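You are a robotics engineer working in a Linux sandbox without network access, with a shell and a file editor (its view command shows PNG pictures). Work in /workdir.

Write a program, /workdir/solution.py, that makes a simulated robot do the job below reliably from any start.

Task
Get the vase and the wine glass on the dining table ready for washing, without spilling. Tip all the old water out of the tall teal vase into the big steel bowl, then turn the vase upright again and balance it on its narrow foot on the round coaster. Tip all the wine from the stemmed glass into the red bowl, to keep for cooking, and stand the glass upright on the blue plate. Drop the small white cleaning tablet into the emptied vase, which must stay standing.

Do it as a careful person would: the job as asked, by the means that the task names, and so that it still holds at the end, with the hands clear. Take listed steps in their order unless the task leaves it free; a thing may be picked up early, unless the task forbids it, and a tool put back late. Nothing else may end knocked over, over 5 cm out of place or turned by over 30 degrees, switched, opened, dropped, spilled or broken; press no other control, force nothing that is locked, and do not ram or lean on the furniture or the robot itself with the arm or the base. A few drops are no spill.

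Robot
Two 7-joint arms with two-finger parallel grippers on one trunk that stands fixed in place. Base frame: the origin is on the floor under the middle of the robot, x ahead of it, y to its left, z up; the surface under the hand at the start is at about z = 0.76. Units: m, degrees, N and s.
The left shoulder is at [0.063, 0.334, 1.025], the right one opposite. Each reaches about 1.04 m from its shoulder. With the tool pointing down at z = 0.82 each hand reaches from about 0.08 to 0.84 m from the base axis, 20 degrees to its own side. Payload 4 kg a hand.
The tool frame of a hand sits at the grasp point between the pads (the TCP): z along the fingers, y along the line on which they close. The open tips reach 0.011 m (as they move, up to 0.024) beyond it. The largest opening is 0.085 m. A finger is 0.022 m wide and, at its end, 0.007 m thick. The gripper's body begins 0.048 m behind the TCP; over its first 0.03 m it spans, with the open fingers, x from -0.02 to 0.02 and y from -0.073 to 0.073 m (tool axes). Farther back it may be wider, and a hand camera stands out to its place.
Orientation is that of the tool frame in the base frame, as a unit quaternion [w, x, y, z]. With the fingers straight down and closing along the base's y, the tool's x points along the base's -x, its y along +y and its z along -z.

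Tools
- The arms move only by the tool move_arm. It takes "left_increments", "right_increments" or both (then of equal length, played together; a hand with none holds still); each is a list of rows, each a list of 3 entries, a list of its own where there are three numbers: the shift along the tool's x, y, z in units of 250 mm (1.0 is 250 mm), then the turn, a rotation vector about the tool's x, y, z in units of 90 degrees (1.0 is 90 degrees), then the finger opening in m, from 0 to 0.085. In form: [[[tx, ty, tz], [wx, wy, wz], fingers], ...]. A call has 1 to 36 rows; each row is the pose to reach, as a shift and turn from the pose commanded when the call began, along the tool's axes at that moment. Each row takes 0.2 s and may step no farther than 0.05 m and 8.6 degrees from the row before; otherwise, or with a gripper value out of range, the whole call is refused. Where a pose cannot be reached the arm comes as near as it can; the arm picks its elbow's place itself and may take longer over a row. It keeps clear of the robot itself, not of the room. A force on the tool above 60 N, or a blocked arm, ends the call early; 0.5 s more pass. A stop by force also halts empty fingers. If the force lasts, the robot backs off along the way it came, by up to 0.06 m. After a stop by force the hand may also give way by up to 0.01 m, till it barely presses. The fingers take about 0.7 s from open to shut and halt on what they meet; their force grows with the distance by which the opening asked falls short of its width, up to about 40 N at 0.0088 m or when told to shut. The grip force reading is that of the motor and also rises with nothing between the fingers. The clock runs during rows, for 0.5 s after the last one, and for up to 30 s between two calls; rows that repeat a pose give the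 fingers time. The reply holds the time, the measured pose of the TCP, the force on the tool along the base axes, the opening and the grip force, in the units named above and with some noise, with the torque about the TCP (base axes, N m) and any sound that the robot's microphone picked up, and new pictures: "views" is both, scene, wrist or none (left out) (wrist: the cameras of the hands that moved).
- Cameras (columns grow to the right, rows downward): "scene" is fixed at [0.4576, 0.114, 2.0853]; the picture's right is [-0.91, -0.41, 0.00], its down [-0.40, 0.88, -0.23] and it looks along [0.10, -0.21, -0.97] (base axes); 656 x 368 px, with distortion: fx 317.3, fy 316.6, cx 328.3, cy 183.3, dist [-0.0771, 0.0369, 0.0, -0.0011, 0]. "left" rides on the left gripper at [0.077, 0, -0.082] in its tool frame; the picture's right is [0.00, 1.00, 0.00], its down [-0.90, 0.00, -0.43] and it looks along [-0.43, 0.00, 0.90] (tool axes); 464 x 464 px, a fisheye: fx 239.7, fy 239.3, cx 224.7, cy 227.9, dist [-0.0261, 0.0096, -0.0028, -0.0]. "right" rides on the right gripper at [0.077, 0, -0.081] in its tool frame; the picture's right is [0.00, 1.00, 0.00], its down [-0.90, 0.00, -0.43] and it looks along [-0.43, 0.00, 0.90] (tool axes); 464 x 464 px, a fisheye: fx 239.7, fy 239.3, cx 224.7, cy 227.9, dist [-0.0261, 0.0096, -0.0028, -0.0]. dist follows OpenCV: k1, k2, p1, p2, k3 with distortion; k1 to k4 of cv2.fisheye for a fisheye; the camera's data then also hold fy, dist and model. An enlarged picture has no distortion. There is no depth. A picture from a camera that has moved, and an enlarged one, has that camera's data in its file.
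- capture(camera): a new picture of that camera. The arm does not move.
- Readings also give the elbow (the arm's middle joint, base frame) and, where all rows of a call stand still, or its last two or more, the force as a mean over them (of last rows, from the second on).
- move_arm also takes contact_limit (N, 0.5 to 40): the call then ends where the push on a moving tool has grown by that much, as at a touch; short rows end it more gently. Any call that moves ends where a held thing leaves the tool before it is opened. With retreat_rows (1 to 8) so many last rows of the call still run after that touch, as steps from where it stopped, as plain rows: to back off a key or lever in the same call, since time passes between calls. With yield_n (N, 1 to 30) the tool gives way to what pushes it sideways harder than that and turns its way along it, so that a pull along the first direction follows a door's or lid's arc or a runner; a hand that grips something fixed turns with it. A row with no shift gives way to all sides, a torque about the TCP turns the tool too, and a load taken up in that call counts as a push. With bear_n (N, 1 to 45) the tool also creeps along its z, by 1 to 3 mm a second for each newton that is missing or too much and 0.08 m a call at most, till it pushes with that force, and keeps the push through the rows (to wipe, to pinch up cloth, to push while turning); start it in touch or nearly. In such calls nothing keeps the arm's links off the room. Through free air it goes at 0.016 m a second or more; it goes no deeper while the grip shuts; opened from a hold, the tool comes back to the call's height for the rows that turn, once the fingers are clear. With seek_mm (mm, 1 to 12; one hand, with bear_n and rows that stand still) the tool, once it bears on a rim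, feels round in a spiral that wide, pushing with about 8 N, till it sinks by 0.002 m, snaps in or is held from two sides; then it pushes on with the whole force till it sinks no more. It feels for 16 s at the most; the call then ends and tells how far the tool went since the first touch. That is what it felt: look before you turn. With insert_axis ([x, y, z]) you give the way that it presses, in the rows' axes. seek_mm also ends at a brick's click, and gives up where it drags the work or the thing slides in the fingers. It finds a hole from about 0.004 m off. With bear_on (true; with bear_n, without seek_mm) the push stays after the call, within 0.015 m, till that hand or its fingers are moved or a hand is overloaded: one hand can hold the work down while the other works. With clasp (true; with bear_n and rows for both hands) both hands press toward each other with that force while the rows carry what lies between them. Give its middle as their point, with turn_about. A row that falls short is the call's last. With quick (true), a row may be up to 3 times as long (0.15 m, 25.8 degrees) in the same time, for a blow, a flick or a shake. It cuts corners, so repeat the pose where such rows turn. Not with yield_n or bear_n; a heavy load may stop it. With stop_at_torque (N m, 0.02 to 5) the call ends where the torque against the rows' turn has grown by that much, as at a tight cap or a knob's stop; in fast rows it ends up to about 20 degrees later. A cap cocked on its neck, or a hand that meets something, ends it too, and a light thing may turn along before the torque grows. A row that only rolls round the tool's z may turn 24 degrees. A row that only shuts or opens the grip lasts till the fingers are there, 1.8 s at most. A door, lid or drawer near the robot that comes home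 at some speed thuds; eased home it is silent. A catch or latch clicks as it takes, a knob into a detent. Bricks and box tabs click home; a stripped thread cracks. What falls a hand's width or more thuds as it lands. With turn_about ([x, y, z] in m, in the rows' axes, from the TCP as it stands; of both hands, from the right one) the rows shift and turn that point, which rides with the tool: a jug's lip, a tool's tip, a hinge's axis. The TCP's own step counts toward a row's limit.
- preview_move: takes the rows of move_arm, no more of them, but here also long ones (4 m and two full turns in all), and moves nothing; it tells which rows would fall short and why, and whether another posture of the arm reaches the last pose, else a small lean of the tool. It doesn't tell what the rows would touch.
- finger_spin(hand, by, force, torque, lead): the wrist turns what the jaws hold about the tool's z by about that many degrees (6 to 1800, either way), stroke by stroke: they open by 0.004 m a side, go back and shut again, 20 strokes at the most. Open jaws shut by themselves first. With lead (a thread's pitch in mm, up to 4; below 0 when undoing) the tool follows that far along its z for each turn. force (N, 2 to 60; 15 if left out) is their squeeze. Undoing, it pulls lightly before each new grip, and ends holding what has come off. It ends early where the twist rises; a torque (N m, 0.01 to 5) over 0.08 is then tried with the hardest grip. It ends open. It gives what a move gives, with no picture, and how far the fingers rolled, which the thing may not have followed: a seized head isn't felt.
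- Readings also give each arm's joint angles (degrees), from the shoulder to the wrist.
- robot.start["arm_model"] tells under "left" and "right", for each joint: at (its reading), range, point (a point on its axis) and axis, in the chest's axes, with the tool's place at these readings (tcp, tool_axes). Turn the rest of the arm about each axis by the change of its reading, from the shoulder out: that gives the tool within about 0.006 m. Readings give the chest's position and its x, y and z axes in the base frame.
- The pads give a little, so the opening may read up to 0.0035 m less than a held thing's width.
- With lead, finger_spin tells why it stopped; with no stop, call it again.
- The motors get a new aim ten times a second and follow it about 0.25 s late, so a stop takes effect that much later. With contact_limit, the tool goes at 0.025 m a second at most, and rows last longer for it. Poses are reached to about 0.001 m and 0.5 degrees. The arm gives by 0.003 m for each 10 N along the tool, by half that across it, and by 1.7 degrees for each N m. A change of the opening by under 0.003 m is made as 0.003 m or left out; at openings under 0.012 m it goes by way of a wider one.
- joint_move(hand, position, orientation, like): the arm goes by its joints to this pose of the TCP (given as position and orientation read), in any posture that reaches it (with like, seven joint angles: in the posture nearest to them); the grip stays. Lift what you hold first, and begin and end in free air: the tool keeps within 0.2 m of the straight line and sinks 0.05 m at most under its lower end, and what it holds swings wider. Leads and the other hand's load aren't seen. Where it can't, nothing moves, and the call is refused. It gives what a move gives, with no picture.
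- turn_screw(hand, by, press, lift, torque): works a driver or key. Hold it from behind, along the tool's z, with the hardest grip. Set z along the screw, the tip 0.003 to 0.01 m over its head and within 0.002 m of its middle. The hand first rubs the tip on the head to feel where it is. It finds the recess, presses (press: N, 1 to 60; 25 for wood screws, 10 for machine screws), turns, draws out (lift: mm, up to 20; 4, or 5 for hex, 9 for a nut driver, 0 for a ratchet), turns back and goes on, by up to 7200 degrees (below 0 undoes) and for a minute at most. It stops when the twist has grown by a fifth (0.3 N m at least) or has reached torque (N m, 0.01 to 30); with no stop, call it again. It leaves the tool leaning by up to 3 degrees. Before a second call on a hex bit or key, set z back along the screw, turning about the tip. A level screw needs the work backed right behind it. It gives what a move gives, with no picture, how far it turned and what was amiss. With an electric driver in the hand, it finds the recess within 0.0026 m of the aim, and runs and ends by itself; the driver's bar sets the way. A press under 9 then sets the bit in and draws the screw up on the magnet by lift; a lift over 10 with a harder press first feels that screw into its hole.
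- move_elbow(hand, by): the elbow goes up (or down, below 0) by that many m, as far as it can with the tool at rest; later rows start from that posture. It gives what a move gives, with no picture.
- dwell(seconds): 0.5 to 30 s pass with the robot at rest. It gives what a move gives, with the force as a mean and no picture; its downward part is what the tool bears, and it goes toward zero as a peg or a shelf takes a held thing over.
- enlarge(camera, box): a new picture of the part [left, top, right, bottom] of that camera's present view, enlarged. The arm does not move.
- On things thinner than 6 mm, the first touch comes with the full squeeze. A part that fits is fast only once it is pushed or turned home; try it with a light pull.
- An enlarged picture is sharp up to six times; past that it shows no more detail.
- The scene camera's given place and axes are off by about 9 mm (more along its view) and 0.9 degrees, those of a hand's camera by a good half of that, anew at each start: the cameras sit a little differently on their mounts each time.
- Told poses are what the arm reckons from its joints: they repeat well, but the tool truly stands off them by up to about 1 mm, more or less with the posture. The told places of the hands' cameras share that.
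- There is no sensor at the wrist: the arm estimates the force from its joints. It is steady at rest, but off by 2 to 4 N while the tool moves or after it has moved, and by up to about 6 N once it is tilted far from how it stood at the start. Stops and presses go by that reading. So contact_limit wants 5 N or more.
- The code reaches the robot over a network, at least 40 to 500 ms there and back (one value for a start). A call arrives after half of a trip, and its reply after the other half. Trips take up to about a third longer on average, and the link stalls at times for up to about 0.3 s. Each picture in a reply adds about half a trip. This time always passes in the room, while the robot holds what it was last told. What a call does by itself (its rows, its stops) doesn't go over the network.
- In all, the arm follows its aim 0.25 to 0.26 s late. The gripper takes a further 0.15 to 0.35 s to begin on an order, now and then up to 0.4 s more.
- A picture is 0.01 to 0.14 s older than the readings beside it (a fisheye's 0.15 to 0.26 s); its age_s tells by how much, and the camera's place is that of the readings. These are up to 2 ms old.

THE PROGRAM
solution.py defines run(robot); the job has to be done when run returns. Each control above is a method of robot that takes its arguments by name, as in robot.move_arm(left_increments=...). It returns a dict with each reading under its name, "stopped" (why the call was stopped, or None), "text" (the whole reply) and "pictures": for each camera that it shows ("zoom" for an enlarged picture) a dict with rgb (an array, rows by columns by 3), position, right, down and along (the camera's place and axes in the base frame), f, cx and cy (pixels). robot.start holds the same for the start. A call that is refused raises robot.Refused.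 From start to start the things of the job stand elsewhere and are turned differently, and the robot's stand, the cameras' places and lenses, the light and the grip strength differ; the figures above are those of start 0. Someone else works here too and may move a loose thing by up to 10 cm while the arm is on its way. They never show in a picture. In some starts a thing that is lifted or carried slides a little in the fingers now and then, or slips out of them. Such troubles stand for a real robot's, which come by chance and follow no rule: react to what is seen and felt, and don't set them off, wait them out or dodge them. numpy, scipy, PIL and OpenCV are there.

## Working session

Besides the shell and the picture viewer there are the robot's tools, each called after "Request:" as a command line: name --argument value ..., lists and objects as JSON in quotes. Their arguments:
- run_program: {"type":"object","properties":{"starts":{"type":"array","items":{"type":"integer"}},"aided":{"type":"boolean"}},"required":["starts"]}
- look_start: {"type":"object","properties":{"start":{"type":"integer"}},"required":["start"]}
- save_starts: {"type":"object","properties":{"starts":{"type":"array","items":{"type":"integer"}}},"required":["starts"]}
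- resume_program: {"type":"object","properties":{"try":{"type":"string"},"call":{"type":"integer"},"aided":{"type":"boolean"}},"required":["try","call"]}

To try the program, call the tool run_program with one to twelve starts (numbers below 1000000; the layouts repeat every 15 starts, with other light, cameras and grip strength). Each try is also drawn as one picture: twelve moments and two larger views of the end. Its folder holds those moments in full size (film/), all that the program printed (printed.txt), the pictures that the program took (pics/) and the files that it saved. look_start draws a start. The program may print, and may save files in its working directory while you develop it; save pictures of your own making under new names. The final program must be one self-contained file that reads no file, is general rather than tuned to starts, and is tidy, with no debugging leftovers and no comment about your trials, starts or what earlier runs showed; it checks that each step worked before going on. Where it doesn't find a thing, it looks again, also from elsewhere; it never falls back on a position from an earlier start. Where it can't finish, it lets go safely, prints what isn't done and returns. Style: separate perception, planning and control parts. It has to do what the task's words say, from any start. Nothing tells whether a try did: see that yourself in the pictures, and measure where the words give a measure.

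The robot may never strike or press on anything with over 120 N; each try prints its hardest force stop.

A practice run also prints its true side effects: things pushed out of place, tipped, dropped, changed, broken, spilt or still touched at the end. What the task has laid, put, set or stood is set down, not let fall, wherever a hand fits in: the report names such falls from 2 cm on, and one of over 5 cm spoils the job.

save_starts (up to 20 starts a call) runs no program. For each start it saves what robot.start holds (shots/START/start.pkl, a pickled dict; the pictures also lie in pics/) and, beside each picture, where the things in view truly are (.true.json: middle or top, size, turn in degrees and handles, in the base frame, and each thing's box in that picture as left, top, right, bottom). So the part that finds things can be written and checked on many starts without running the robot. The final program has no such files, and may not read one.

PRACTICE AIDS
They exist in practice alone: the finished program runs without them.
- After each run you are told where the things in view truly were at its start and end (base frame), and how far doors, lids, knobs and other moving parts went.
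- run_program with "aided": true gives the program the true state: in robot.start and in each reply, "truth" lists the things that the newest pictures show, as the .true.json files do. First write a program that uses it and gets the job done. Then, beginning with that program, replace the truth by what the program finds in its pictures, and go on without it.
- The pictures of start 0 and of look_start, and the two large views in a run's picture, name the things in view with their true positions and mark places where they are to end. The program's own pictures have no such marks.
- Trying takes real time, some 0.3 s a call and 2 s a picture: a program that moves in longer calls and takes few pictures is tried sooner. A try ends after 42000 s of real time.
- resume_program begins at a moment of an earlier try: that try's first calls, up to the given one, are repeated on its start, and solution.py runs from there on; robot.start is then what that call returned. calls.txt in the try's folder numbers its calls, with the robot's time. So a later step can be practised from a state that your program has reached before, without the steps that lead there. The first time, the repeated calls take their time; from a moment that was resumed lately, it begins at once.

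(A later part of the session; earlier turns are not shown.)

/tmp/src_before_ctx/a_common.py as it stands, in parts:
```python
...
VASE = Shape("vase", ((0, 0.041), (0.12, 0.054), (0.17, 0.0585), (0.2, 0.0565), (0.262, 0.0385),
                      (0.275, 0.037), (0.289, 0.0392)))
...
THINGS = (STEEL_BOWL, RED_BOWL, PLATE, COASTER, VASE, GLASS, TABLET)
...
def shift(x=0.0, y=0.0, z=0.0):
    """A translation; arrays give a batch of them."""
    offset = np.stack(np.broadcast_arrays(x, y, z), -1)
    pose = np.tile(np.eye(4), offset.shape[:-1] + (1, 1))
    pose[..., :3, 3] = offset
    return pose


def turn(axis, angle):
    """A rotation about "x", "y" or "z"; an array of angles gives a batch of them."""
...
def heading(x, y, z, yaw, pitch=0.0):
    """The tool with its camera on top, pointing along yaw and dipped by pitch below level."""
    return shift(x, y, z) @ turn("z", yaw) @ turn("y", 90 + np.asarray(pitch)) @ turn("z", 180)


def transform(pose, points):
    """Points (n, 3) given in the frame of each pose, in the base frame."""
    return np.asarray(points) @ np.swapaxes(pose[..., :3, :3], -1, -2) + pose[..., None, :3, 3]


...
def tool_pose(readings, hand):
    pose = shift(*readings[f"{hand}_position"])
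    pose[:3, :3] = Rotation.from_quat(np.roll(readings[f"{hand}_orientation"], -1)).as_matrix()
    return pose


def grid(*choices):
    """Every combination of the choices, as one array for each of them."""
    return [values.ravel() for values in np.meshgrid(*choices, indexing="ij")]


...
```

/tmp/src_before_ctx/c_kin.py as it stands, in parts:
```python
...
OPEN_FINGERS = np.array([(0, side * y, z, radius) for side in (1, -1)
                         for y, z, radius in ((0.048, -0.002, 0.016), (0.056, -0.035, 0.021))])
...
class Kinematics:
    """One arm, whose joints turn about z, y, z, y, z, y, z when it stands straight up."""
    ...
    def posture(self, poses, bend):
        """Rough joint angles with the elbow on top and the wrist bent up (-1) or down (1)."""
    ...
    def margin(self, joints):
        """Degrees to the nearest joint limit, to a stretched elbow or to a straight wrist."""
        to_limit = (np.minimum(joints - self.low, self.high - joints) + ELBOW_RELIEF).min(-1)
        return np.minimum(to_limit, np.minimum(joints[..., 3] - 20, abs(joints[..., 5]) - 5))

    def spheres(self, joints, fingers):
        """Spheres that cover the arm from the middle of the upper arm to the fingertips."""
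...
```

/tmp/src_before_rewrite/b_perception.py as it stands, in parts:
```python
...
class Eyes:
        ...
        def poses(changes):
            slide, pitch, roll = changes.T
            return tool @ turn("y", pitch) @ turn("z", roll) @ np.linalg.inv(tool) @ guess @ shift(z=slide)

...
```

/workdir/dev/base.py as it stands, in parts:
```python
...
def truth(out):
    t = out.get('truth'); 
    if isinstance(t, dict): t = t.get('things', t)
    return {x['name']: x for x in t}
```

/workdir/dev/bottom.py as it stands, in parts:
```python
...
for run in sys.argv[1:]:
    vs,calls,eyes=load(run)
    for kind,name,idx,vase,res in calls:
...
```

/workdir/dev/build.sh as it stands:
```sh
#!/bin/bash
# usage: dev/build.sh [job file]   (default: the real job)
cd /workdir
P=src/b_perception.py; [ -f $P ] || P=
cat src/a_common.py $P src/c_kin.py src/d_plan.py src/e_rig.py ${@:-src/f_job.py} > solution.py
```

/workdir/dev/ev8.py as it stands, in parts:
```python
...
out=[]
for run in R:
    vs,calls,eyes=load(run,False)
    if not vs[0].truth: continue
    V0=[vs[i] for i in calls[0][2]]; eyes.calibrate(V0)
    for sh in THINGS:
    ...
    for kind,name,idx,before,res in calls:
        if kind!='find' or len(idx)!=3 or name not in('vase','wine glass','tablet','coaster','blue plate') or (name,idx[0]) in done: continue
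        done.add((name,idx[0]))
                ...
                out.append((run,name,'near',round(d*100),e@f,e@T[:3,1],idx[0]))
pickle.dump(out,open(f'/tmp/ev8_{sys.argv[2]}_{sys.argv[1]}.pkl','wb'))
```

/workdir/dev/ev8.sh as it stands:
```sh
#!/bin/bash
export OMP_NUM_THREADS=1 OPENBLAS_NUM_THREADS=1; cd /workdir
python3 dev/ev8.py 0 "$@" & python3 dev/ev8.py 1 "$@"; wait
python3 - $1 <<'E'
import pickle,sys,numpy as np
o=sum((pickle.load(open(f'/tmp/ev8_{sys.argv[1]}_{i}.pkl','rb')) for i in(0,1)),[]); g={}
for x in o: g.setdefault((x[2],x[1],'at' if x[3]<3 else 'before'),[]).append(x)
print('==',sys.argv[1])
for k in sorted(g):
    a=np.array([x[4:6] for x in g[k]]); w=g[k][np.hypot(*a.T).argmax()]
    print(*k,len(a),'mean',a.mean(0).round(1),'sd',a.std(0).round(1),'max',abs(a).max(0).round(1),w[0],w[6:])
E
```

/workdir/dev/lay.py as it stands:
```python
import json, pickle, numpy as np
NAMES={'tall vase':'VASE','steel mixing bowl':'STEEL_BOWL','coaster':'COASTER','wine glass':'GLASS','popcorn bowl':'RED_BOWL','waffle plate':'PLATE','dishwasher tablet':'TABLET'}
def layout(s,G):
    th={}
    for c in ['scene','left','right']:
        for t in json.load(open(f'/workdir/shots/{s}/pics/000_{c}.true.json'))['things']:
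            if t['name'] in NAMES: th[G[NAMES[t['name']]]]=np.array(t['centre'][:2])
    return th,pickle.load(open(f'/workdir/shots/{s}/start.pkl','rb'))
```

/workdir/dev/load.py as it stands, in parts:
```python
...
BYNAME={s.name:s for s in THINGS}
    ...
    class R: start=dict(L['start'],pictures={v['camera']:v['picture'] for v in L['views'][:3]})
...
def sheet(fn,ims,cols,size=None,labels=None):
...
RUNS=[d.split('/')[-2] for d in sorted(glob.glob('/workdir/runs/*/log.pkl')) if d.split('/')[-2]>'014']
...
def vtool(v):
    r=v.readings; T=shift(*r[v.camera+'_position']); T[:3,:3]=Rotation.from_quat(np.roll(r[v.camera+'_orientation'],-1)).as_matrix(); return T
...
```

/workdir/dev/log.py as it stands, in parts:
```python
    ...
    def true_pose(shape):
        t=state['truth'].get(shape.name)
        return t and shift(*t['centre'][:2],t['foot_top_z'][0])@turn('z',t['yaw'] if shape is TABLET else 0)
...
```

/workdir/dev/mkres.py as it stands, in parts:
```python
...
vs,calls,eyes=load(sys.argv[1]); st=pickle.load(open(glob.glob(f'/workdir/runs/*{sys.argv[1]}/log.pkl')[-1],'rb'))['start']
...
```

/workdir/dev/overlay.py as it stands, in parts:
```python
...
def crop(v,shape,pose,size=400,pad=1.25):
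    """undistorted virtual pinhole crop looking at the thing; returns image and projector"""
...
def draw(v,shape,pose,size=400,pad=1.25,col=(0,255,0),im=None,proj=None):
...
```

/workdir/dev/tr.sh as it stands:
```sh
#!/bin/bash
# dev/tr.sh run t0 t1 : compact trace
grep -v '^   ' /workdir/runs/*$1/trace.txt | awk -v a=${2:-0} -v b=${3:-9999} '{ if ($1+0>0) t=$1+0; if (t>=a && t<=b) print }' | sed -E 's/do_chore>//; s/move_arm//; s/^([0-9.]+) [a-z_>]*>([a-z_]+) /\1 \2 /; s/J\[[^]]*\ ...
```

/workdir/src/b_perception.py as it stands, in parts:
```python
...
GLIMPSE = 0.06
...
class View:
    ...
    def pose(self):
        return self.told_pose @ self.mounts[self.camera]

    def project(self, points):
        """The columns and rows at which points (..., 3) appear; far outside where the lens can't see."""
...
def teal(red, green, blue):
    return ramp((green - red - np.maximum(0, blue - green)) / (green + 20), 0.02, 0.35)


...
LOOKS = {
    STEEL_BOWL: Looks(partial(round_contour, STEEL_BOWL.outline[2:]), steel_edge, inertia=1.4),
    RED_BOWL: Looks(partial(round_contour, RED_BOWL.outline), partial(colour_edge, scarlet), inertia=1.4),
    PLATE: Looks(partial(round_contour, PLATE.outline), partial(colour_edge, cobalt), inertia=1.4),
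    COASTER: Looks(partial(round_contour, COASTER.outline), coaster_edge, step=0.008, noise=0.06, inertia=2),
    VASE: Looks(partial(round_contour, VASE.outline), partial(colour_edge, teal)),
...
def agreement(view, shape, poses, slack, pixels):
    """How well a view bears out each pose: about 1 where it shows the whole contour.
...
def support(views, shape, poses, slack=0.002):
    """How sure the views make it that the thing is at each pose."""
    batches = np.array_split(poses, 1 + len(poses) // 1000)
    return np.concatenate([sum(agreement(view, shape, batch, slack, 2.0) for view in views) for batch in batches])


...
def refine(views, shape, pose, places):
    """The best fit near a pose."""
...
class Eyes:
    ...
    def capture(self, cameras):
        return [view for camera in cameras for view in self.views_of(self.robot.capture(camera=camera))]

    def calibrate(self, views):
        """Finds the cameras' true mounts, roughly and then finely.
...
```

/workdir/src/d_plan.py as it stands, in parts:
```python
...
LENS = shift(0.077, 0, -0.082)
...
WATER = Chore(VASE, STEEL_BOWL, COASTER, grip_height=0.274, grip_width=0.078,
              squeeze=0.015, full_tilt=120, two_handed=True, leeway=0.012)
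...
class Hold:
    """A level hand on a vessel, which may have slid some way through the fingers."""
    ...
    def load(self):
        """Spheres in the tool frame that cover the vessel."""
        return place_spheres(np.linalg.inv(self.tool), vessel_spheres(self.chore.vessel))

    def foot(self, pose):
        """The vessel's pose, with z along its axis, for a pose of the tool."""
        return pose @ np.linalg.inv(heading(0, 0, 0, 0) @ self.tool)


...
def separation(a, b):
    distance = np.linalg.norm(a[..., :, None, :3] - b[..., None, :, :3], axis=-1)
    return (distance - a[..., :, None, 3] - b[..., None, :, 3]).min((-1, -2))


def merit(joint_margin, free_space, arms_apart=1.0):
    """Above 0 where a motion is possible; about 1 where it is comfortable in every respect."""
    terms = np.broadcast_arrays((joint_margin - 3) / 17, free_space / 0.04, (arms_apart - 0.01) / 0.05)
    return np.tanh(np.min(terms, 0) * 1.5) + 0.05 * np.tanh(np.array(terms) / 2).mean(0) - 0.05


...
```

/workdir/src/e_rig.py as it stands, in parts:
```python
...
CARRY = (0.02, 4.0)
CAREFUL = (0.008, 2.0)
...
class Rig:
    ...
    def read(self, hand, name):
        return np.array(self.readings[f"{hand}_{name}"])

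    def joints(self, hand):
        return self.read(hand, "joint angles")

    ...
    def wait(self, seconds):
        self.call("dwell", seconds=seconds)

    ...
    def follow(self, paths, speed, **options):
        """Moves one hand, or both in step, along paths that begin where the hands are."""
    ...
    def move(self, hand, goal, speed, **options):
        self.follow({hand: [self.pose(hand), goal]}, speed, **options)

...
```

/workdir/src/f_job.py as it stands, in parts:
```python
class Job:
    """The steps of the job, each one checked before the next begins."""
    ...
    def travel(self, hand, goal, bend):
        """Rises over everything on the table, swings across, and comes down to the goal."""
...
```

View /tmp/o.png

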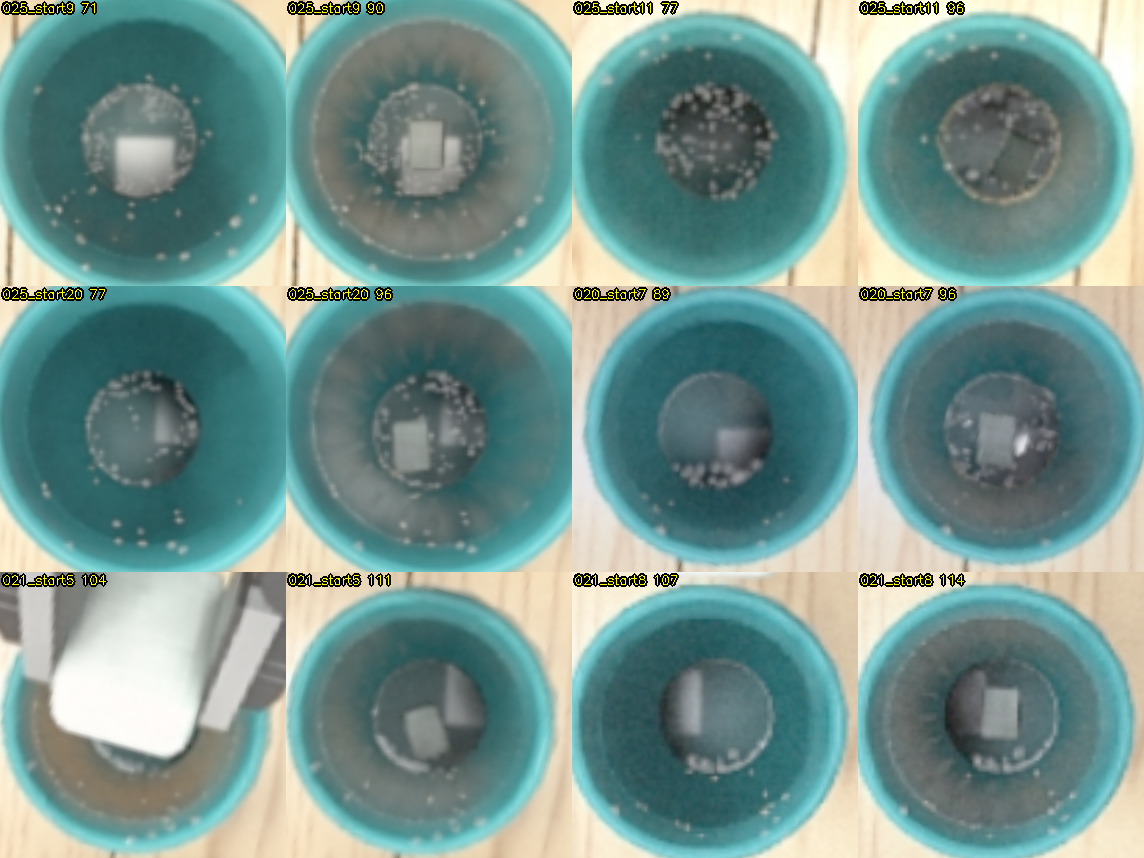

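```bash
cd /workdir && cat dev/mkres.py dev/e10.py; head -c 600 dev/res5.py; dev/tr.sh 025_start20 110 150; sed -n 55,80p runs/025_start20/calls.txt | cut -c1-150
```

```text
"""python3 dev/mkres.py run > /tmp/res.py : constants that let a Job be rebuilt in a resumed try"""
exec(open('/workdir/dev/load.py').read())
vs,calls,eyes=load(sys.argv[1]); st=pickle.load(open(glob.glob(f'/workdir/runs/*{sys.argv[1]}/log.pkl')[-1],'rb'))['start']
print('START=',repr({k:st[k] for k in('arm_model','chest position','chest axes')}))
print('MOUNTS=',{k:v.tolist() for k,v in eyes.mounts.items()}); print('LENSES=',{k:v.tolist() for k,v in eyes.lenses.items()})
print('''
def resumed(self,robot,init=Job.__init__):
    robot.start.update(START); robot.start.setdefault('pictures',{}); init(self,robot)
    self.eyes.mounts.update({k:np.array(v) for k,v in MOUNTS.items()}); self.eyes.lenses={k:np.array(v) for k,v in LENSES.items()}
Job.__init__=resumed
''')

USE_TRUTH=True
from dataclasses import replace
def experiment(self):
    self.look(); self.emptied.add(VASE); chore=replace(WINE,grip_height=H,grip_width=W,pitches=(PITCH,))
    self.look=lambda:None; self.seen=set(THINGS); take=self.take
    self.take=lambda h,s,w,squeeze:take(h,s,w,SQ)
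    self.do_chore(chore)
Job.run=experiment
START= {'arm_model': {'left': {'at': [42.32, 16.51, 3.17, 50.61, -0.96, 112.93, 140.33], 'range': [[-175.0, 175.0], [-126.0, 126.0], [-175.0, 175.0], [2.0, 145.0], [-175.0, 175.0], [-117.0, 117.0], [-175.0, 175.0]], 'point': [[0.06, 0.33, -0.1284], [0.0636, 0.334, 0.0], [0.1121, 0.2984, 0.2017], [0.1523, 0.2532, 0.4033], [0.2961, 0.1258, 0.4843], [0.3711, 0.0634, 0.5255], [0.371, 0.0633, 0.3581]], 'axis': [[0.0, 0.0, -1.0], [0.6732, 0.7395, 0.0], [0.2102, -0.1913, 0.9588], [0.6329, 0.7741, 0.0157], [0.7092, -0.5878, 0.3891], [0.6381, 0.77, 0.0002], [-0.0002, 0.0005, -1.0]], 'slides': [False, F116.0 tip_out left [ 0.467 -0.125 0.917] op 0.0 25.1 F[ 3 2.6 -3.4] right [ 0.408 -0.112 1.13 ] op 0.0784 31.6 F[ 1.3 -1.4 -11.7] twist -0.12 | tilt 1 in hand [-130 -2 0.]
118.4 empty left [ 0.509 -0.052 0.9 ] op 0.0 25.6 F[ 1 1.9 -4.3] twist -0.14 | tilt 1 in hand [-129 -1 -0.]
121.3 reach left [ 0.508 -0.052 1.18 ] op 0.0 24.8 F[ 0.8 2.8 -5.4] twist -0.13 | tilt 1 in hand [-129 -1 -0.]
126.2 travel joint_move left [0.534 0.169 1.165] op 0.0 25.1 F[ 1.7 0.9 -3.4] twist -0.23 | tilt 1 in hand [-129 -1 -0.]
131.0 travel joint_move left [0.42 0.409 1.29 ] op 0.0 25.2 F[ 3.2 -1.2 -0.4] twist -0.05 | tilt 1 in hand [-129 -1 -0.]
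133.0 park left [0.42 0.41 1.29] op 0.0851 0.0 F[ 3.2 -1.1 -0.3] twist -0.05 | tilt 1 in hand [-129 -1 -0.]
136.4 carry right [ 0.502 -0.187 1.14 ] op 0.0784 31.8 F[ 2.6 -0.7 -12.9] twist -0.23 | tilt 1 in hand [-130 -2 -1.]
137.7 carry right [ 0.5 -0.187 1.141] op 0.0784 32.2 F[ 3.3 -0.6 -12.3] twist -0.09 | tilt 1 in hand [-129 -2 -0.]
141.5 lower right [ 0.5 -0.187 1.066] op 0.0784 31.9 F[ 2.9 -1.5 -9.6] twist -0.08 | tilt 1 in hand [-129 -1 -0.]
 !! stopped in row 17 (right hand): the force on the tool changed by as much as was asked
146.1 set_down right [ 0.501 -0.188 1.042] op 0.0784 31.9 F[ 2.4 -1.5 -6.5] twist -0.09 | tilt 1 in hand [-130 -1 -0.]
147.7 let_go right [ 0.501 -0.188 1.042] op 0.0851 0.1 F[ 2.6 -2.1 -2.2]
55 94.2 s capture
56 99.4 s move_arm
57 104.1 s move_arm
58 108.7 s dwell
59 116.0 s move_arm
60 118.4 s move_arm
61 121.3 s move_arm
62 126.2 s joint_move
63 131.0 s joint_move
64 133.0 s move_arm
65 133.0 s capture
66 133.1 s capture
67 133.2 s capture
68 136.4 s move_arm
69 137.7 s move_arm
70 137.8 s capture
71 137.9 s capture
72 137.9 s capture
73 141.5 s move_arm
74 141.6 s capture
75 141.6 s capture
76 141.7 s capture
77 146.1 s move_arm
78 147.7 s move_arm
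79 150.6 s move_arm
80 152.6 s move_arm
```

```bash
cd /workdir && python3 dev/mkres.py 025_start20 > dev/res20.py && cat > dev/e12.py <<'EOF'

def experiment(self):
    robot=self.rig.robot; self.rig.fingers['right']=.063
    hold=Hold('right',WATER); T0=self.rig.pose('right')
    sign=max((1,-1),key=lambda s:hold.foot(T0@turn('z',20*s))[0,2])
    arm=self.planner.arms['left']
    spin,pitch=grid(np.arange(-180,180,10),(90,80,70))
    rel=heading(0,0,VASE.height+.2,spin,pitch)@np.linalg.inv(LENS)
    angles=(0,8,16,28)
    P=np.stack([hold.foot(T0@turn('z',a*sign))@rel for a in angles],1)
    J=arm.posture(P,1); sp=arm.spheres(J,OPEN_FINGERS)
    m=merit(arm.margin(J).min(1),1.68-(sp[...,2]+sp[...,3]).max((1,2)),separation(sp,self.planner.arms['right'].spheres(self.rig.joints('right'),OPEN_FINGERS)).min(1))
    b=m.argmax(); print(m[b],spin[b],pitch[b])
    self.travel('left',P[b,0],1)
    for k,a in list(enumerate(angles))+[(0,0)]:
        self.rig.follow({'left':[self.rig.pose('left'),P[b,k]],'right':[self.rig.pose('right'),T0@turn('z',a*sign)]},CAREFUL)
        self.rig.wait(2)
        v,=self.eyes.capture(['left']); c,r=(int(x[0]) for x in v.project(transform(hold.foot(self.rig.pose('right')),[(0,0,.016)])))
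        robot.enlarge(camera='left',box=[c-45,r-45,c+45,r+45])
Job.run=experiment
EOF
dev/build.sh src/f_job.py dev/res20.py dev/e12.py
```

```text
(no output)
```

Request:
resume_program --try "025_start20" --call 69 --aided true

```text
start 20: the program crashed; ended at 154 s after 6 calls; force stops 0; side effects: tall vase is still touched; picture: runs/026_start20/film.png
truly, at the start (base frame, m): tall vase middle [0.657, 0.128, 0.905], turned -87.0 degrees; steel mixing bowl middle [0.733, -0.167, 0.822], turned 88.0 degrees; coaster middle [0.497, -0.189, 0.763], turned -9.0 degrees; wine glass middle [0.402, -0.309, 0.855], turned 78.0 degrees; popcorn bowl middle [0.691, -0.55, 0.806], turned -26.0 degrees; waffle plate middle [0.409, -0.486, 0.773], turned -171.0 degrees; dishwasher tablet middle [0.526, 0.097, 0.768], turned 61.0 degrees
truly, at the end (base frame, m): tall vase middle [0.498, -0.188, 1.012], turned -88.0 degrees; steel mixing bowl middle [0.733, -0.167, 0.822], turned 88.0 degrees; coaster middle [0.497, -0.189, 0.763], turned -9.0 degrees; wine glass middle [0.402, -0.309, 0.855], turned 78.0 degrees; popcorn bowl middle [0.691, -0.55, 0.806], turned -26.0 degrees; waffle plate middle [0.409, -0.486, 0.773], turned -171.0 degrees; dishwasher tablet middle [0.526, 0.097, 0.768], turned 61.0 degrees
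-1.003449434089331 -150 70
Traceback (most recent call last):
  File "solution.py", line 1495, in run
    Job(robot).run()
    ~~~~~~~~~~~~~~^^
  File "solution.py", line 1520, in experiment
    self.rig.follow({'left':[self.rig.pose('left'),P[b,k]],'right':[self.rig.pose('right'),T0@turn('z',a*sign)]},CAREFUL)
    ~~~~~~~~~~~~~~~^^^^^^^^^^^^^^^^^^^^^^^^^^^^^^^^^^^^^^^^^^^^^^^^^^^^^^^^^^^^^^^^^^^^^^^^^^^^^^^^^^^^^^^^^^^^^^^^^^^^^^
  File "solution.py", line 1091, in follow
    raise Failed(f"the {hand} hand fell short by {distance:.3f} m and {angle:.0f} degrees")
<run_path>.Failed: the left hand fell short by 0.090 m and 12 degrees
```

```bash
cd /workdir && cat > /tmp/t.py <<'EOF'
exec(open('/workdir/dev/overlay.py').read())
exec(open('/workdir/dev/res20.py').read().split('def resumed')[0])
vs,calls,eyes=load('025_start20'); r=[v for v in vs if abs(v.readings['time']-137.7)<.1][0].readings
arm=Kinematics(START,'left'); R=Kinematics(START,'right'); T0=shift(z=-.05)@tool_pose(r,'right'); hold=Hold('right',WATER); print(T0)
spin,pitch,hh=grid(np.arange(-180,180,10),(90,80,70),(.2,.15))
rel=heading(0,0,VASE.height+hh,spin,pitch)@np.linalg.inv(LENS)
for ax in 'zy':
  for sign in (1,-1):
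    P=np.stack([hold.foot(T0@turn(ax,a*sign))@rel for a in (0,8,16,24)],1)
    J=arm.posture(P,1); sp=arm.spheres(J,OPEN_FINGERS)
    t=(arm.margin(J).min(1),1.68-(sp[...,2]+sp[...,3]).max((1,2)),separation(sp,R.spheres(np.array(r['right_joint angles']),OPEN_FINGERS)).min(1))
    m=merit(*t); b=m.argmax(); print(ax,sign,m[b],spin[b],pitch[b],hh[b],[x[b] for x in t],hold.foot(T0@turn(ax,24*sign))[:3,3])
EOF
python3 /tmp/t.py
```

```text
[[ 0.     0.94   0.341  0.5  ]
 [ 0.    -0.341  0.94  -0.187]
 [ 1.     0.     0.     1.091]
 [ 0.     0.     0.     1.   ]]
z 1 -1.0044551551413212 -150 80 0.2 [np.float64(-20.0), np.float64(0.12817620679717634), np.float64(0.048007489355975874)] [ 0.394 -0.151  0.841]
z -1 0.3827030338469474 -130 70 0.2 [np.float64(10.390313564235981), np.float64(0.13322980123859263), np.float64(0.024568870229116167)] [ 0.604 -0.227  0.841]
y 1 -1.0043758924373072 170 90 0.2 [np.float64(-20.0), np.float64(0.15253126824548913), np.float64(0.044588972477906316)] [ 0.537 -0.084  0.84 ]
y -1 0.5457560807126569 -130 70 0.2 [np.float64(10.390313564235981), np.float64(0.13322980123859263), np.float64(0.03195100081213462)] [ 0.461 -0.294  0.842]
```

```bash
cd /workdir && sed -i "s/T0=shift(z=-.05)@/T0=shift(-.06,.16,-.05)@/" /tmp/t.py && python3 /tmp/t.py | tail -4 && python3 - <<'EOF'
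s=open('/workdir/dev/e12.py').read()
s=s.replace("T0=self.rig.pose('right')","T0=shift(-.06,.16,-.05)@self.rig.pose('right'); self.rig.move('right',T0,CARRY)")
s=s.replace("    sign=max((1,-1),key=lambda s:hold.foot(T0@turn('z',20*s))[0,2])\n","    sign=-1\n").replace("(0,8,16,28)","(0,8,16,24)")
open('/workdir/dev/e12.py','w').write(s)
EOF
dev/build.sh src/f_job.py dev/res20.py dev/e12.py
```

```text
z 1 0.4476530091352869 -110 70 0.15 [np.float64(8.729219334901472), np.float64(0.1562567805104853), np.float64(0.10613481141830347)] [0.334 0.009 0.841]
z -1 0.9890779157531056 -150 70 0.15 [np.float64(37.07174713728937), np.float64(0.17941640191899055), np.float64(0.1559112062186348)] [ 0.544 -0.067  0.841]
y 1 0.9674640817232103 -120 70 0.15 [np.float64(28.579689146565528), np.float64(0.17650984893206467), np.float64(0.10405494540425929)] [0.477 0.076 0.84 ]
y -1 0.9936620431333059 -120 70 0.15 [np.float64(46.23050325658117), np.float64(0.18110923384851585), np.float64(0.1357416185700217)] [ 0.401 -0.134  0.842]
```

Request:
resume_program --try "025_start20" --call 69 --aided true

```text
start 20: the program ran to its end; ended at 177 s after 25 calls; force stops 0; side effects: tall vase is still touched; picture: runs/027_start20/film.png
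truly, at the start (base frame, m): tall vase middle [0.657, 0.128, 0.905], turned -87.0 degrees; steel mixing bowl middle [0.733, -0.167, 0.822], turned 88.0 degrees; coaster middle [0.497, -0.189, 0.763], turned -9.0 degrees; wine glass middle [0.402, -0.309, 0.855], turned 78.0 degrees; popcorn bowl middle [0.691, -0.55, 0.806], turned -26.0 degrees; waffle plate middle [0.409, -0.486, 0.773], turned -171.0 degrees; dishwasher tablet middle [0.526, 0.097, 0.768], turned 61.0 degrees
truly, at the end (base frame, m): tall vase middle [0.438, -0.027, 0.963], turned -88.0 degrees; steel mixing bowl middle [0.733, -0.167, 0.822], turned 88.0 degrees; coaster middle [0.497, -0.189, 0.763], turned -9.0 degrees; wine glass middle [0.402, -0.309, 0.855], turned 78.0 degrees; popcorn bowl middle [0.691, -0.55, 0.806], turned -26.0 degrees; waffle plate middle [0.409, -0.486, 0.773], turned -171.0 degrees; dishwasher tablet middle [0.526, 0.097, 0.768], turned 61.0 degrees
0.9191974299754533 -160 70
```

```bash
cd /workdir && ls runs/027_start20/pics/*.png; cat > /tmp/t.py <<'EOF'
exec(open('/workdir/dev/load.py').read())
f=sorted(glob.glob('/workdir/runs/027_start20/pics/*zoom*.png'))
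sheet('/tmp/o.png',[255*(cv2.imread(x)[...,::-1]/255)**.6 for x in f],3,380,[0,8,16,24,0])
EOF
python3 /tmp/t.py
```

```text
runs/027_start20/pics/097_left.png
runs/027_start20/pics/098_zoom.png
runs/027_start20/pics/102_left.png
runs/027_start20/pics/103_zoom.png
runs/027_start20/pics/106_left.png
runs/027_start20/pics/107_zoom.png
runs/027_start20/pics/111_left.png
runs/027_start20/pics/112_zoom.png
runs/027_start20/pics/115_left.png
runs/027_start20/pics/116_zoom.png
```

View /tmp/o.png

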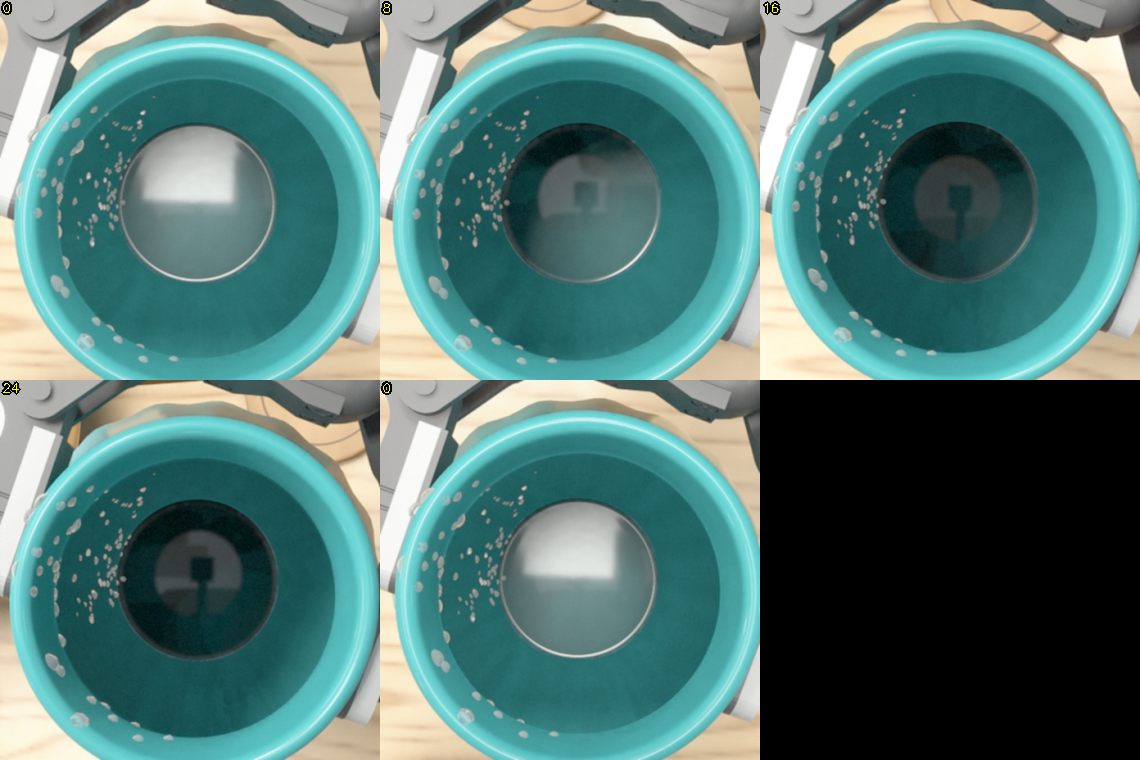

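```bash
cd /workdir
python3 - <<'EOF'
s=open('/workdir/dev/ev8.py').read()
i=s.index("        if kind!='find'"); j=s.index("pickle.dump")
s=s[:i]+'''        if kind!='find' or len(idx)!=3 or (name,idx[0]) in done: continue
        done.add((name,idx[0]))
        V=[vs[i] for i in idx]; sh=BYNAME[name]; tp=true_pose(V[-1],sh)
        if V[-1].truth[name]['tilt']>1 or tp[2,3]>.77: continue
        places={BYNAME[k]:p for k,p in before.items()}
        r=refine(V,sh,shift(.002,-.002)@tp,places); e=(r-tp)[:3,3]*1000
        if support(V,sh,np.array([r,tp])).max()<GLIMPSE+LOOKS[sh].noise: e=e*np.nan
        for v in V[:2]:
            T=vtool(v); d=np.linalg.norm((T-tp)[:2,3])
            if d<.1 and T[2,3]<1.16 and 'bowl' not in name:
                f=np.cross(T[:3,1],(0,0,-1))
                out.append((run,name,'near',round(d*100),e@f,e@T[:3,1],idx[0])); break
        else: out.append((run,name,'far',0,e[0],e[1],idx[0]))
'''+s[j:]
s=s.replace("vs,calls,eyes=load(run,False)","vs,calls,eyes=load(run)").replace("; eyes.calibrate(V0)","")
open('/workdir/dev/ev8.py','w').write(s)
s=open('/workdir/dev/ev8.sh').read()
s=s.replace("    a=np.array([x[4:6]","    n=len(g[k]); g[k]=[x for x in g[k] if x[4]==x[4]]; a=np.array([x[4:6]").replace("print(*k,len(a),","print(*k,f'{len(a)}/{n}',").replace("'max',abs(a).max(0).round(1)","'p95/max',np.percentile(np.hypot(*a.T),(95,100)).round(1)")
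open('/workdir/dev/ev8.sh','w').write(s)
EOF
cat > /tmp/r2.py <<'EOF'
def fit(views, shape, poses, slack=0.0005):
    middle = transform(poses[0], [(0, 0, shape.height / 2)])
    return sum(np.log1p(agreement(view, shape, poses, slack, 1.0)/EPS) / np.sum((view.pose[:3, 3] - middle) ** 2)**PW
               for view in views)
EOF
time dev/ev8.sh base | grep -v surv;  dev/ev8.sh log0 "EPS=.1;PW=0;exec(open('/tmp/r2.py').read())" | grep -v surv; dev/ev8.sh log5 "EPS=.1;PW=.5;exec(open('/tmp/r2.py').read())" | grep -v surv
```

```text
== base
far blue plate at 296/296 mean [-0.2  2.6] sd [1.8 2. ] p95/max [ 6.  10.4] 014_start12 (35,)
far coaster at 95/167 mean [0.3 0. ] sd [1.3 2. ] p95/max [4.8 6.1] 014_start12 (21,)
far red bowl at 326/326 mean [-1.1  0.2] sd [1.9 1.9] p95/max [ 4.1 19. ] 025_start11 (59,)
far steel bowl at 326/326 mean [ 1.2 -0.2] sd [2.3 2.2] p95/max [5.6 9.5] 025_start11 (29,)
far tablet at 264/268 mean [ 1.  -0.7] sd [1.3 2.1] p95/max [ 5.4 14.4] 025_start9 (56,)
far vase at 188/188 mean [ 0.1 -0.2] sd [1.7 1.9] p95/max [ 4.1 15.5] 025_start11 (44,)
far wine glass at 199/210 mean [-0.4 -0.4] sd [1.4 1.6] p95/max [4.6 8.8] 014_start12 (24,)
near blue plate at 21/21 mean [ 2.1 -1.4] sd [5.6 2.9] p95/max [11.2 23. ] 021_start5 (68,)
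near blue plate before 9/9 mean [-1.4 -0.3] sd [1.  1.1] p95/max [3.5 4. ] 014_start12 (49,)
near coaster at 18/25 mean [ 0.8 -0.8] sd [1.6 1.8] p95/max [3.9 6.2] 014_start12 (24,)
near coaster before 17/34 mean [ 1.2 -0.2] sd [1.6 1.3] p95/max [4.2 4.7] 015_start0 (21,)
near tablet at 18/18 mean [-0.3  0.1] sd [0.4 0.6] p95/max [1.6 1.7] 025_start11 (81,)
near tablet before 4/4 mean [-1.3 -0.1] sd [0.7 0.8] p95/max [2.3 2.4] 015_start1 (27,)
near vase at 17/17 mean [-0.1 -0.7] sd [1.6 2.7] p95/max [ 7.  11.3] 025_start11 (93,)
near vase before 35/35 mean [ 0.  -0.2] sd [1.7 1. ] p95/max [5.2 6.1] 025_start9 (14,)
near wine glass at 6/6 mean [-0.3 -0.5] sd [1.5 0.8] p95/max [2.8 2.9] 025_start9 (47,)
near wine glass before 27/27 mean [-0.3 -0.3] sd [1.8 0.7] p95/max [4.3 4.7] 025_start9 (41,)
== log0
far blue plate at 296/296 mean [-0.2  2.7] sd [1.6 1.8] p95/max [5.9 7.4] 014_start12 (27,)
far coaster at 96/167 mean [0.2 0.3] sd [1.2 1.9] p95/max [4.2 5.2] 015_start6 (63,)
far red bowl at 326/326 mean [-0.8  0.5] sd [1.3 1.3] p95/max [3.6 7.1] 014_start12 (49,)
far steel bowl at 326/326 mean [ 1.6 -0.7] sd [2.  2.1] p95/max [5.9 8.1] 021_start5 (26,)
far tablet at 264/268 mean [ 1.  -0.5] sd [0.8 1.2] p95/max [2.9 6. ] 020_start7 (26,)
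far vase at 188/188 mean [-0.1 -0. ] sd [1.3 1.4] p95/max [3.2 8.3] 014_start12 (38,)
far wine glass at 199/210 mean [-0.5 -0.3] sd [1.1 1.2] p95/max [3.5 6.3] 025_start20 (35,)
near blue plate at 21/21 mean [ 1.7 -2.3] sd [3.  1.9] p95/max [6.9 8.2] 015_start4 (63,)
near blue plate before 9/9 mean [-0.2 -1.1] sd [1.7 1.5] p95/max [5.  6.1] 015_start6 (66,)
near coaster at 18/25 mean [ 0.8 -0.9] sd [1.7 1.6] p95/max [3.7 3.9] 014_start12 (24,)
near coaster before 17/34 mean [ 1.  -0.1] sd [1.4 1.3] p95/max [3.7 3.8] 015_start4 (21,)
near tablet at 18/18 mean [-0.3  0.1] sd [0.4 0.6] p95/max [1.6 1.7] 025_start11 (81,)
near tablet before 4/4 mean [-1.  -0.2] sd [0.8 0.8] p95/max [2.2 2.4] 015_start1 (27,)
near vase at 17/17 mean [-0.1  0. ] sd [0.7 0.6] p95/max [1.8 2.4] 025_start9 (17,)
near vase before 35/35 mean [ 0.1 -0.3] sd [0.8 1.3] p95/max [2.1 7.2] 014_start12 (27,)
near wine glass at 6/6 mean [-0.9 -0.4] sd [1.2 0.8] p95/max [2.6 2.7] 025_start9 (47,)
near wine glass before 27/27 mean [-0.6 -0.3] sd [1.2 0.7] p95/max [3.  3.6] 025_start20 (47,)
== log5
far blue plate at 296/296 mean [-0.2  2.7] sd [1.6 1.9] p95/max [6.1 9. ] 025_start11 (53,)
far coaster at 96/167 mean [0.1 0.3] sd [1.3 1.9] p95/max [4.8 5.3] 014_start12 (21,)
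far red bowl at 326/326 mean [-0.9  0.3] sd [1.4 1.4] p95/max [4.1 7.9] 014_start12 (49,)
far steel bowl at 326/326 mean [ 1.4 -0.4] sd [2.3 2.2] p95/max [5.9 8.7] 025_start11 (29,)
far tablet at 264/268 mean [ 1.  -0.6] sd [1.  1.4] p95/max [3.6 6. ] 020_start7 (26,)
far vase at 188/188 mean [-0.  -0.1] sd [1.2 1.5] p95/max [3.4 8.8] 014_start12 (43,)
far wine glass at 199/210 mean [-0.5 -0.3] sd [1.2 1.3] p95/max [3.7 6.3] 025_start20 (35,)
near blue plate at 21/21 mean [ 0.7 -1.8] sd [2.7 2. ] p95/max [6.  7.3] 014_start12 (46,)
near blue plate before 9/9 mean [-1.3 -0.2] sd [0.9 1.1] p95/max [3.1 3.4] 014_start12 (49,)
near coaster at 18/25 mean [ 0.8 -0.9] sd [1.8 1.7] p95/max [3.8 5.2] 014_start12 (24,)
near coaster before 17/34 mean [ 1.1 -0.1] sd [1.6 1.3] p95/max [4.2 4.7] 015_start0 (21,)
near tablet at 18/18 mean [-0.4  0.1] sd [0.4 0.6] p95/max [1.6 1.7] 025_start11 (81,)
near tablet before 4/4 mean [-1.2 -0.2] sd [0.7 0.8] p95/max [2.2 2.4] 015_start1 (27,)
near vase at 17/17 mean [-0.3 -0.1] sd [1.5 0.8] p95/max [2.4 6. ] 025_start9 (17,)
near vase before 35/35 mean [ 0.1 -0.2] sd [1.3 0.9] p95/max [2.6 5.6] 025_start9 (14,)
near wine glass at 6/6 mean [-0.2 -0.5] sd [1.5 0.8] p95/max [3.  3.2] 025_start9 (47,)
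near wine glass before 27/27 mean [-0.1 -0.3] sd [1.5 0.7] p95/max [3.3 4.5] 025_start20 (50,)
real	0m35.920s
user	1m7.942s
sys	0m2.042s
```

```bash
cd /workdir && dev/ev8.sh log04 "EPS=.04;PW=0;exec(open('/tmp/r2.py').read())" | cut -c1-110; cat > /tmp/t.py <<'EOF'
exec(open('/workdir/dev/overlay.py').read())
R=[r for r in RUNS if r[:3] in('014','015','020','021','025')]
ims=[];lab=[]
for run in R:
    vs,calls,eyes=load(run)
    V=[vs[i] for i in calls[0][2]][-3:]
    print(run,*[f"{sh.name[:5]} "+','.join(f'{100*agreement(v,sh,true_pose(V[-1],sh)[None],.002,2)[0]:2.0f}' for v in V) for sh in THINGS])
    if run=='025_start11':
        for i in (94,95,5,6):
            v=vs[i]; im,_=crop(v,VASE,true_pose(v,VASE),300,1.3); ims+=[draw(v,VASE,true_pose(v,VASE),300,1.3),255*teal(*np.moveaxis(im.astype(float),-1,0))]
sheet('/tmp/o.png',ims,4)
EOF
python3 /tmp/t.py
```

```text
== log04
far blue plate at 296/296 mean [-0.2  2.7] sd [1.5 1.8] p95/max [5.9 7.4] 014_start12 (27,)
far coaster at 96/167 mean [0.2 0.3] sd [1.3 1.9] p95/max [4.7 5.2] 015_start6 (63,)
far red bowl at 326/326 mean [-0.8  0.5] sd [1.3 1.3] p95/max [3.8 7.1] 014_start12 (49,)
far steel bowl at 326/326 mean [ 1.5 -0.6] sd [2.1 2.1] p95/max [5.8 7.9] 021_start5 (26,)
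far tablet at 264/268 mean [ 1.  -0.4] sd [0.8 1.2] p95/max [3.1 6. ] 020_start7 (26,)
far vase at 188/188 mean [-0.1 -0. ] sd [1.2 1.5] p95/max [3.3 8.4] 014_start12 (38,)
far wine glass at 199/210 mean [-0.6 -0.3] sd [1.1 1.2] p95/max [3.5 6.1] 021_start5 (11,)
near blue plate at 21/21 mean [ 1.5 -2.2] sd [3.1 1.9] p95/max [6.4 8.2] 015_start4 (63,)
near blue plate before 9/9 mean [-0.9 -0.6] sd [0.7 0.9] p95/max [2.7 3.3] 014_start12 (49,)
near coaster at 18/25 mean [ 0.8 -0.9] sd [1.8 1.6] p95/max [3.8 3.9] 014_start12 (24,)
near coaster before 17/34 mean [ 0.8 -0.3] sd [1.3 1.1] p95/max [3.4 3.7] 015_start4 (21,)
near tablet at 18/18 mean [-0.4  0.1] sd [0.4 0.6] p95/max [1.6 1.7] 025_start11 (81,)
near tablet before 4/4 mean [-1.  -0.1] sd [0.8 0.9] p95/max [2.3 2.4] 015_start1 (27,)
near vase at 17/17 mean [-0. -0.] sd [0.8 0.7] p95/max [1.8 2.7] 025_start9 (17,)
near vase before 35/35 mean [ 0.1 -0.2] sd [0.8 0.9] p95/max [2.3 4. ] 014_start12 (27,)
near wine glass at 6/6 mean [-0.8 -0.4] sd [1.1 0.7] p95/max [2.6 2.7] 025_start9 (47,)
near wine glass before 27/27 mean [-0.6 -0.3] sd [1.2 0.7] p95/max [3.2 3.6] 025_start20 (47,)
survey blue plate at 16/16 mean [-1.3  2.3] sd [0.8 1.1] p95/max [3.9 4. ] 015_start0 ()
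survey coaster at 16/16 mean [ 0.  -0.1] sd [0.7 1.1] p95/max [1.9 2.1] 021_start8 ()
survey red bowl at 16/16 mean [-1.2  0.4] sd [0.9 1.3] p95/max [3.3 3.4] 025_start9 ()
survey steel bowl at 16/16 mean [ 0.9 -1.6] sd [1.8 1.6] p95/max [4.4 5.3] 025_start20 ()
survey tablet at 16/16 mean [1.5 0.2] sd [0.7 0.6] p95/max [2.7 3.3] 014_start12 ()
survey vase at 16/16 mean [0.8 0.5] sd [0.4 0.5] p95/max [1.7 1.7] 015_start1 ()
survey wine glass at 16/16 mean [0.1 0. ] sd [0.5 0.5] p95/max [1.1 1.3] 025_start9 ()
014_start12 steel 69,67,88 red b 68,94,97 blue  63,98,100 coast 18,51,52 vase 30,33,36 wine  60,95,60 table 93,40,85
014_start40 steel 51,93,100 red b 69,95,100 blue  63,99,100 coast 15,84,66 vase 16,81,46 wine  55,58,62 table  0,58,55
015_start0 steel 90,95,100 red b 98,100,100 blue  45,100,100 coast  9,94,100 vase 48,51,29 wine  68,80,54 table 68, 0,62
015_start1 steel 69,89,100 red b 91,95,100 blue  29,100,100 coast 100,100,93 vase 20,78,33 wine  60,61,58 table 71,64,41
015_start13 steel 77,100,100 red b 90,93,57 blue  64,100,56 coast 19,41,70 vase 29,82,37 wine  34,83,61 table 97,53,96
015_start2 steel 83,96,98 red b 94,100,47 blue  66,99,100 coast 77,64,64 vase 40,52,31 wine  27,56,41 table 97,67,79
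015_start3 steel 83,76,99 red b 69,98,18 blue  94,100,100 coast 100,100,89 vase 26,49,46 wine  49,83,30 table 96, 0,25
015_start4 steel 90,87,94 red b 98,100,100 blue  84,98,100 coast  0,93,100 vase 36,73,16 wine  50,89,62 table 98, 0,79
015_start5 steel 76,97,39 red b 97,100,98 blue  66,100,79 coast 89,86,94 vase 30,93,48 wine  38,80,27 table 98,70,45
015_start6 steel 89,92,100 red b 98,96,57 blue  75,97,100 coast 86,56,88 vase 19,38,46 wine  44,85,41 table 97,49,71
020_start7 steel 73,86,79 red b 92,91,100 blue  66,100,100 coast 81,55,99 vase 19,56,41 wine  50,88,38 table 97,58,49
021_start5 steel 77,97,39 red b 96,100,98 blue  66,100,79 coast 88,87,94 vase 29,92,48 wine  36,80,27 table 91,69,45
021_start8 steel 31,86,96 red b 71,100,100 blue  49,100,100 coast 99,100,93 vase 37,77,40 wine  76,77,69 table 63,69,98
025_start11 steel 79,99,100 red b 93,99,100 blue  51,100,100 coast 68,65,66 vase 45,68,29 wine  39,88,47 table 82,26,74
025_start20 steel 78,90,68 red b 96,100,89 blue  72,100,70 coast 95,90,84 vase 22,79,20 wine  40,82,79 table 99,71,98
025_start9 steel 62,92,98 red b 59,95,100 blue  50,100,100 coast 100,100,98 vase 17,79,37 wine  63,90,68 table  0,55,88
```

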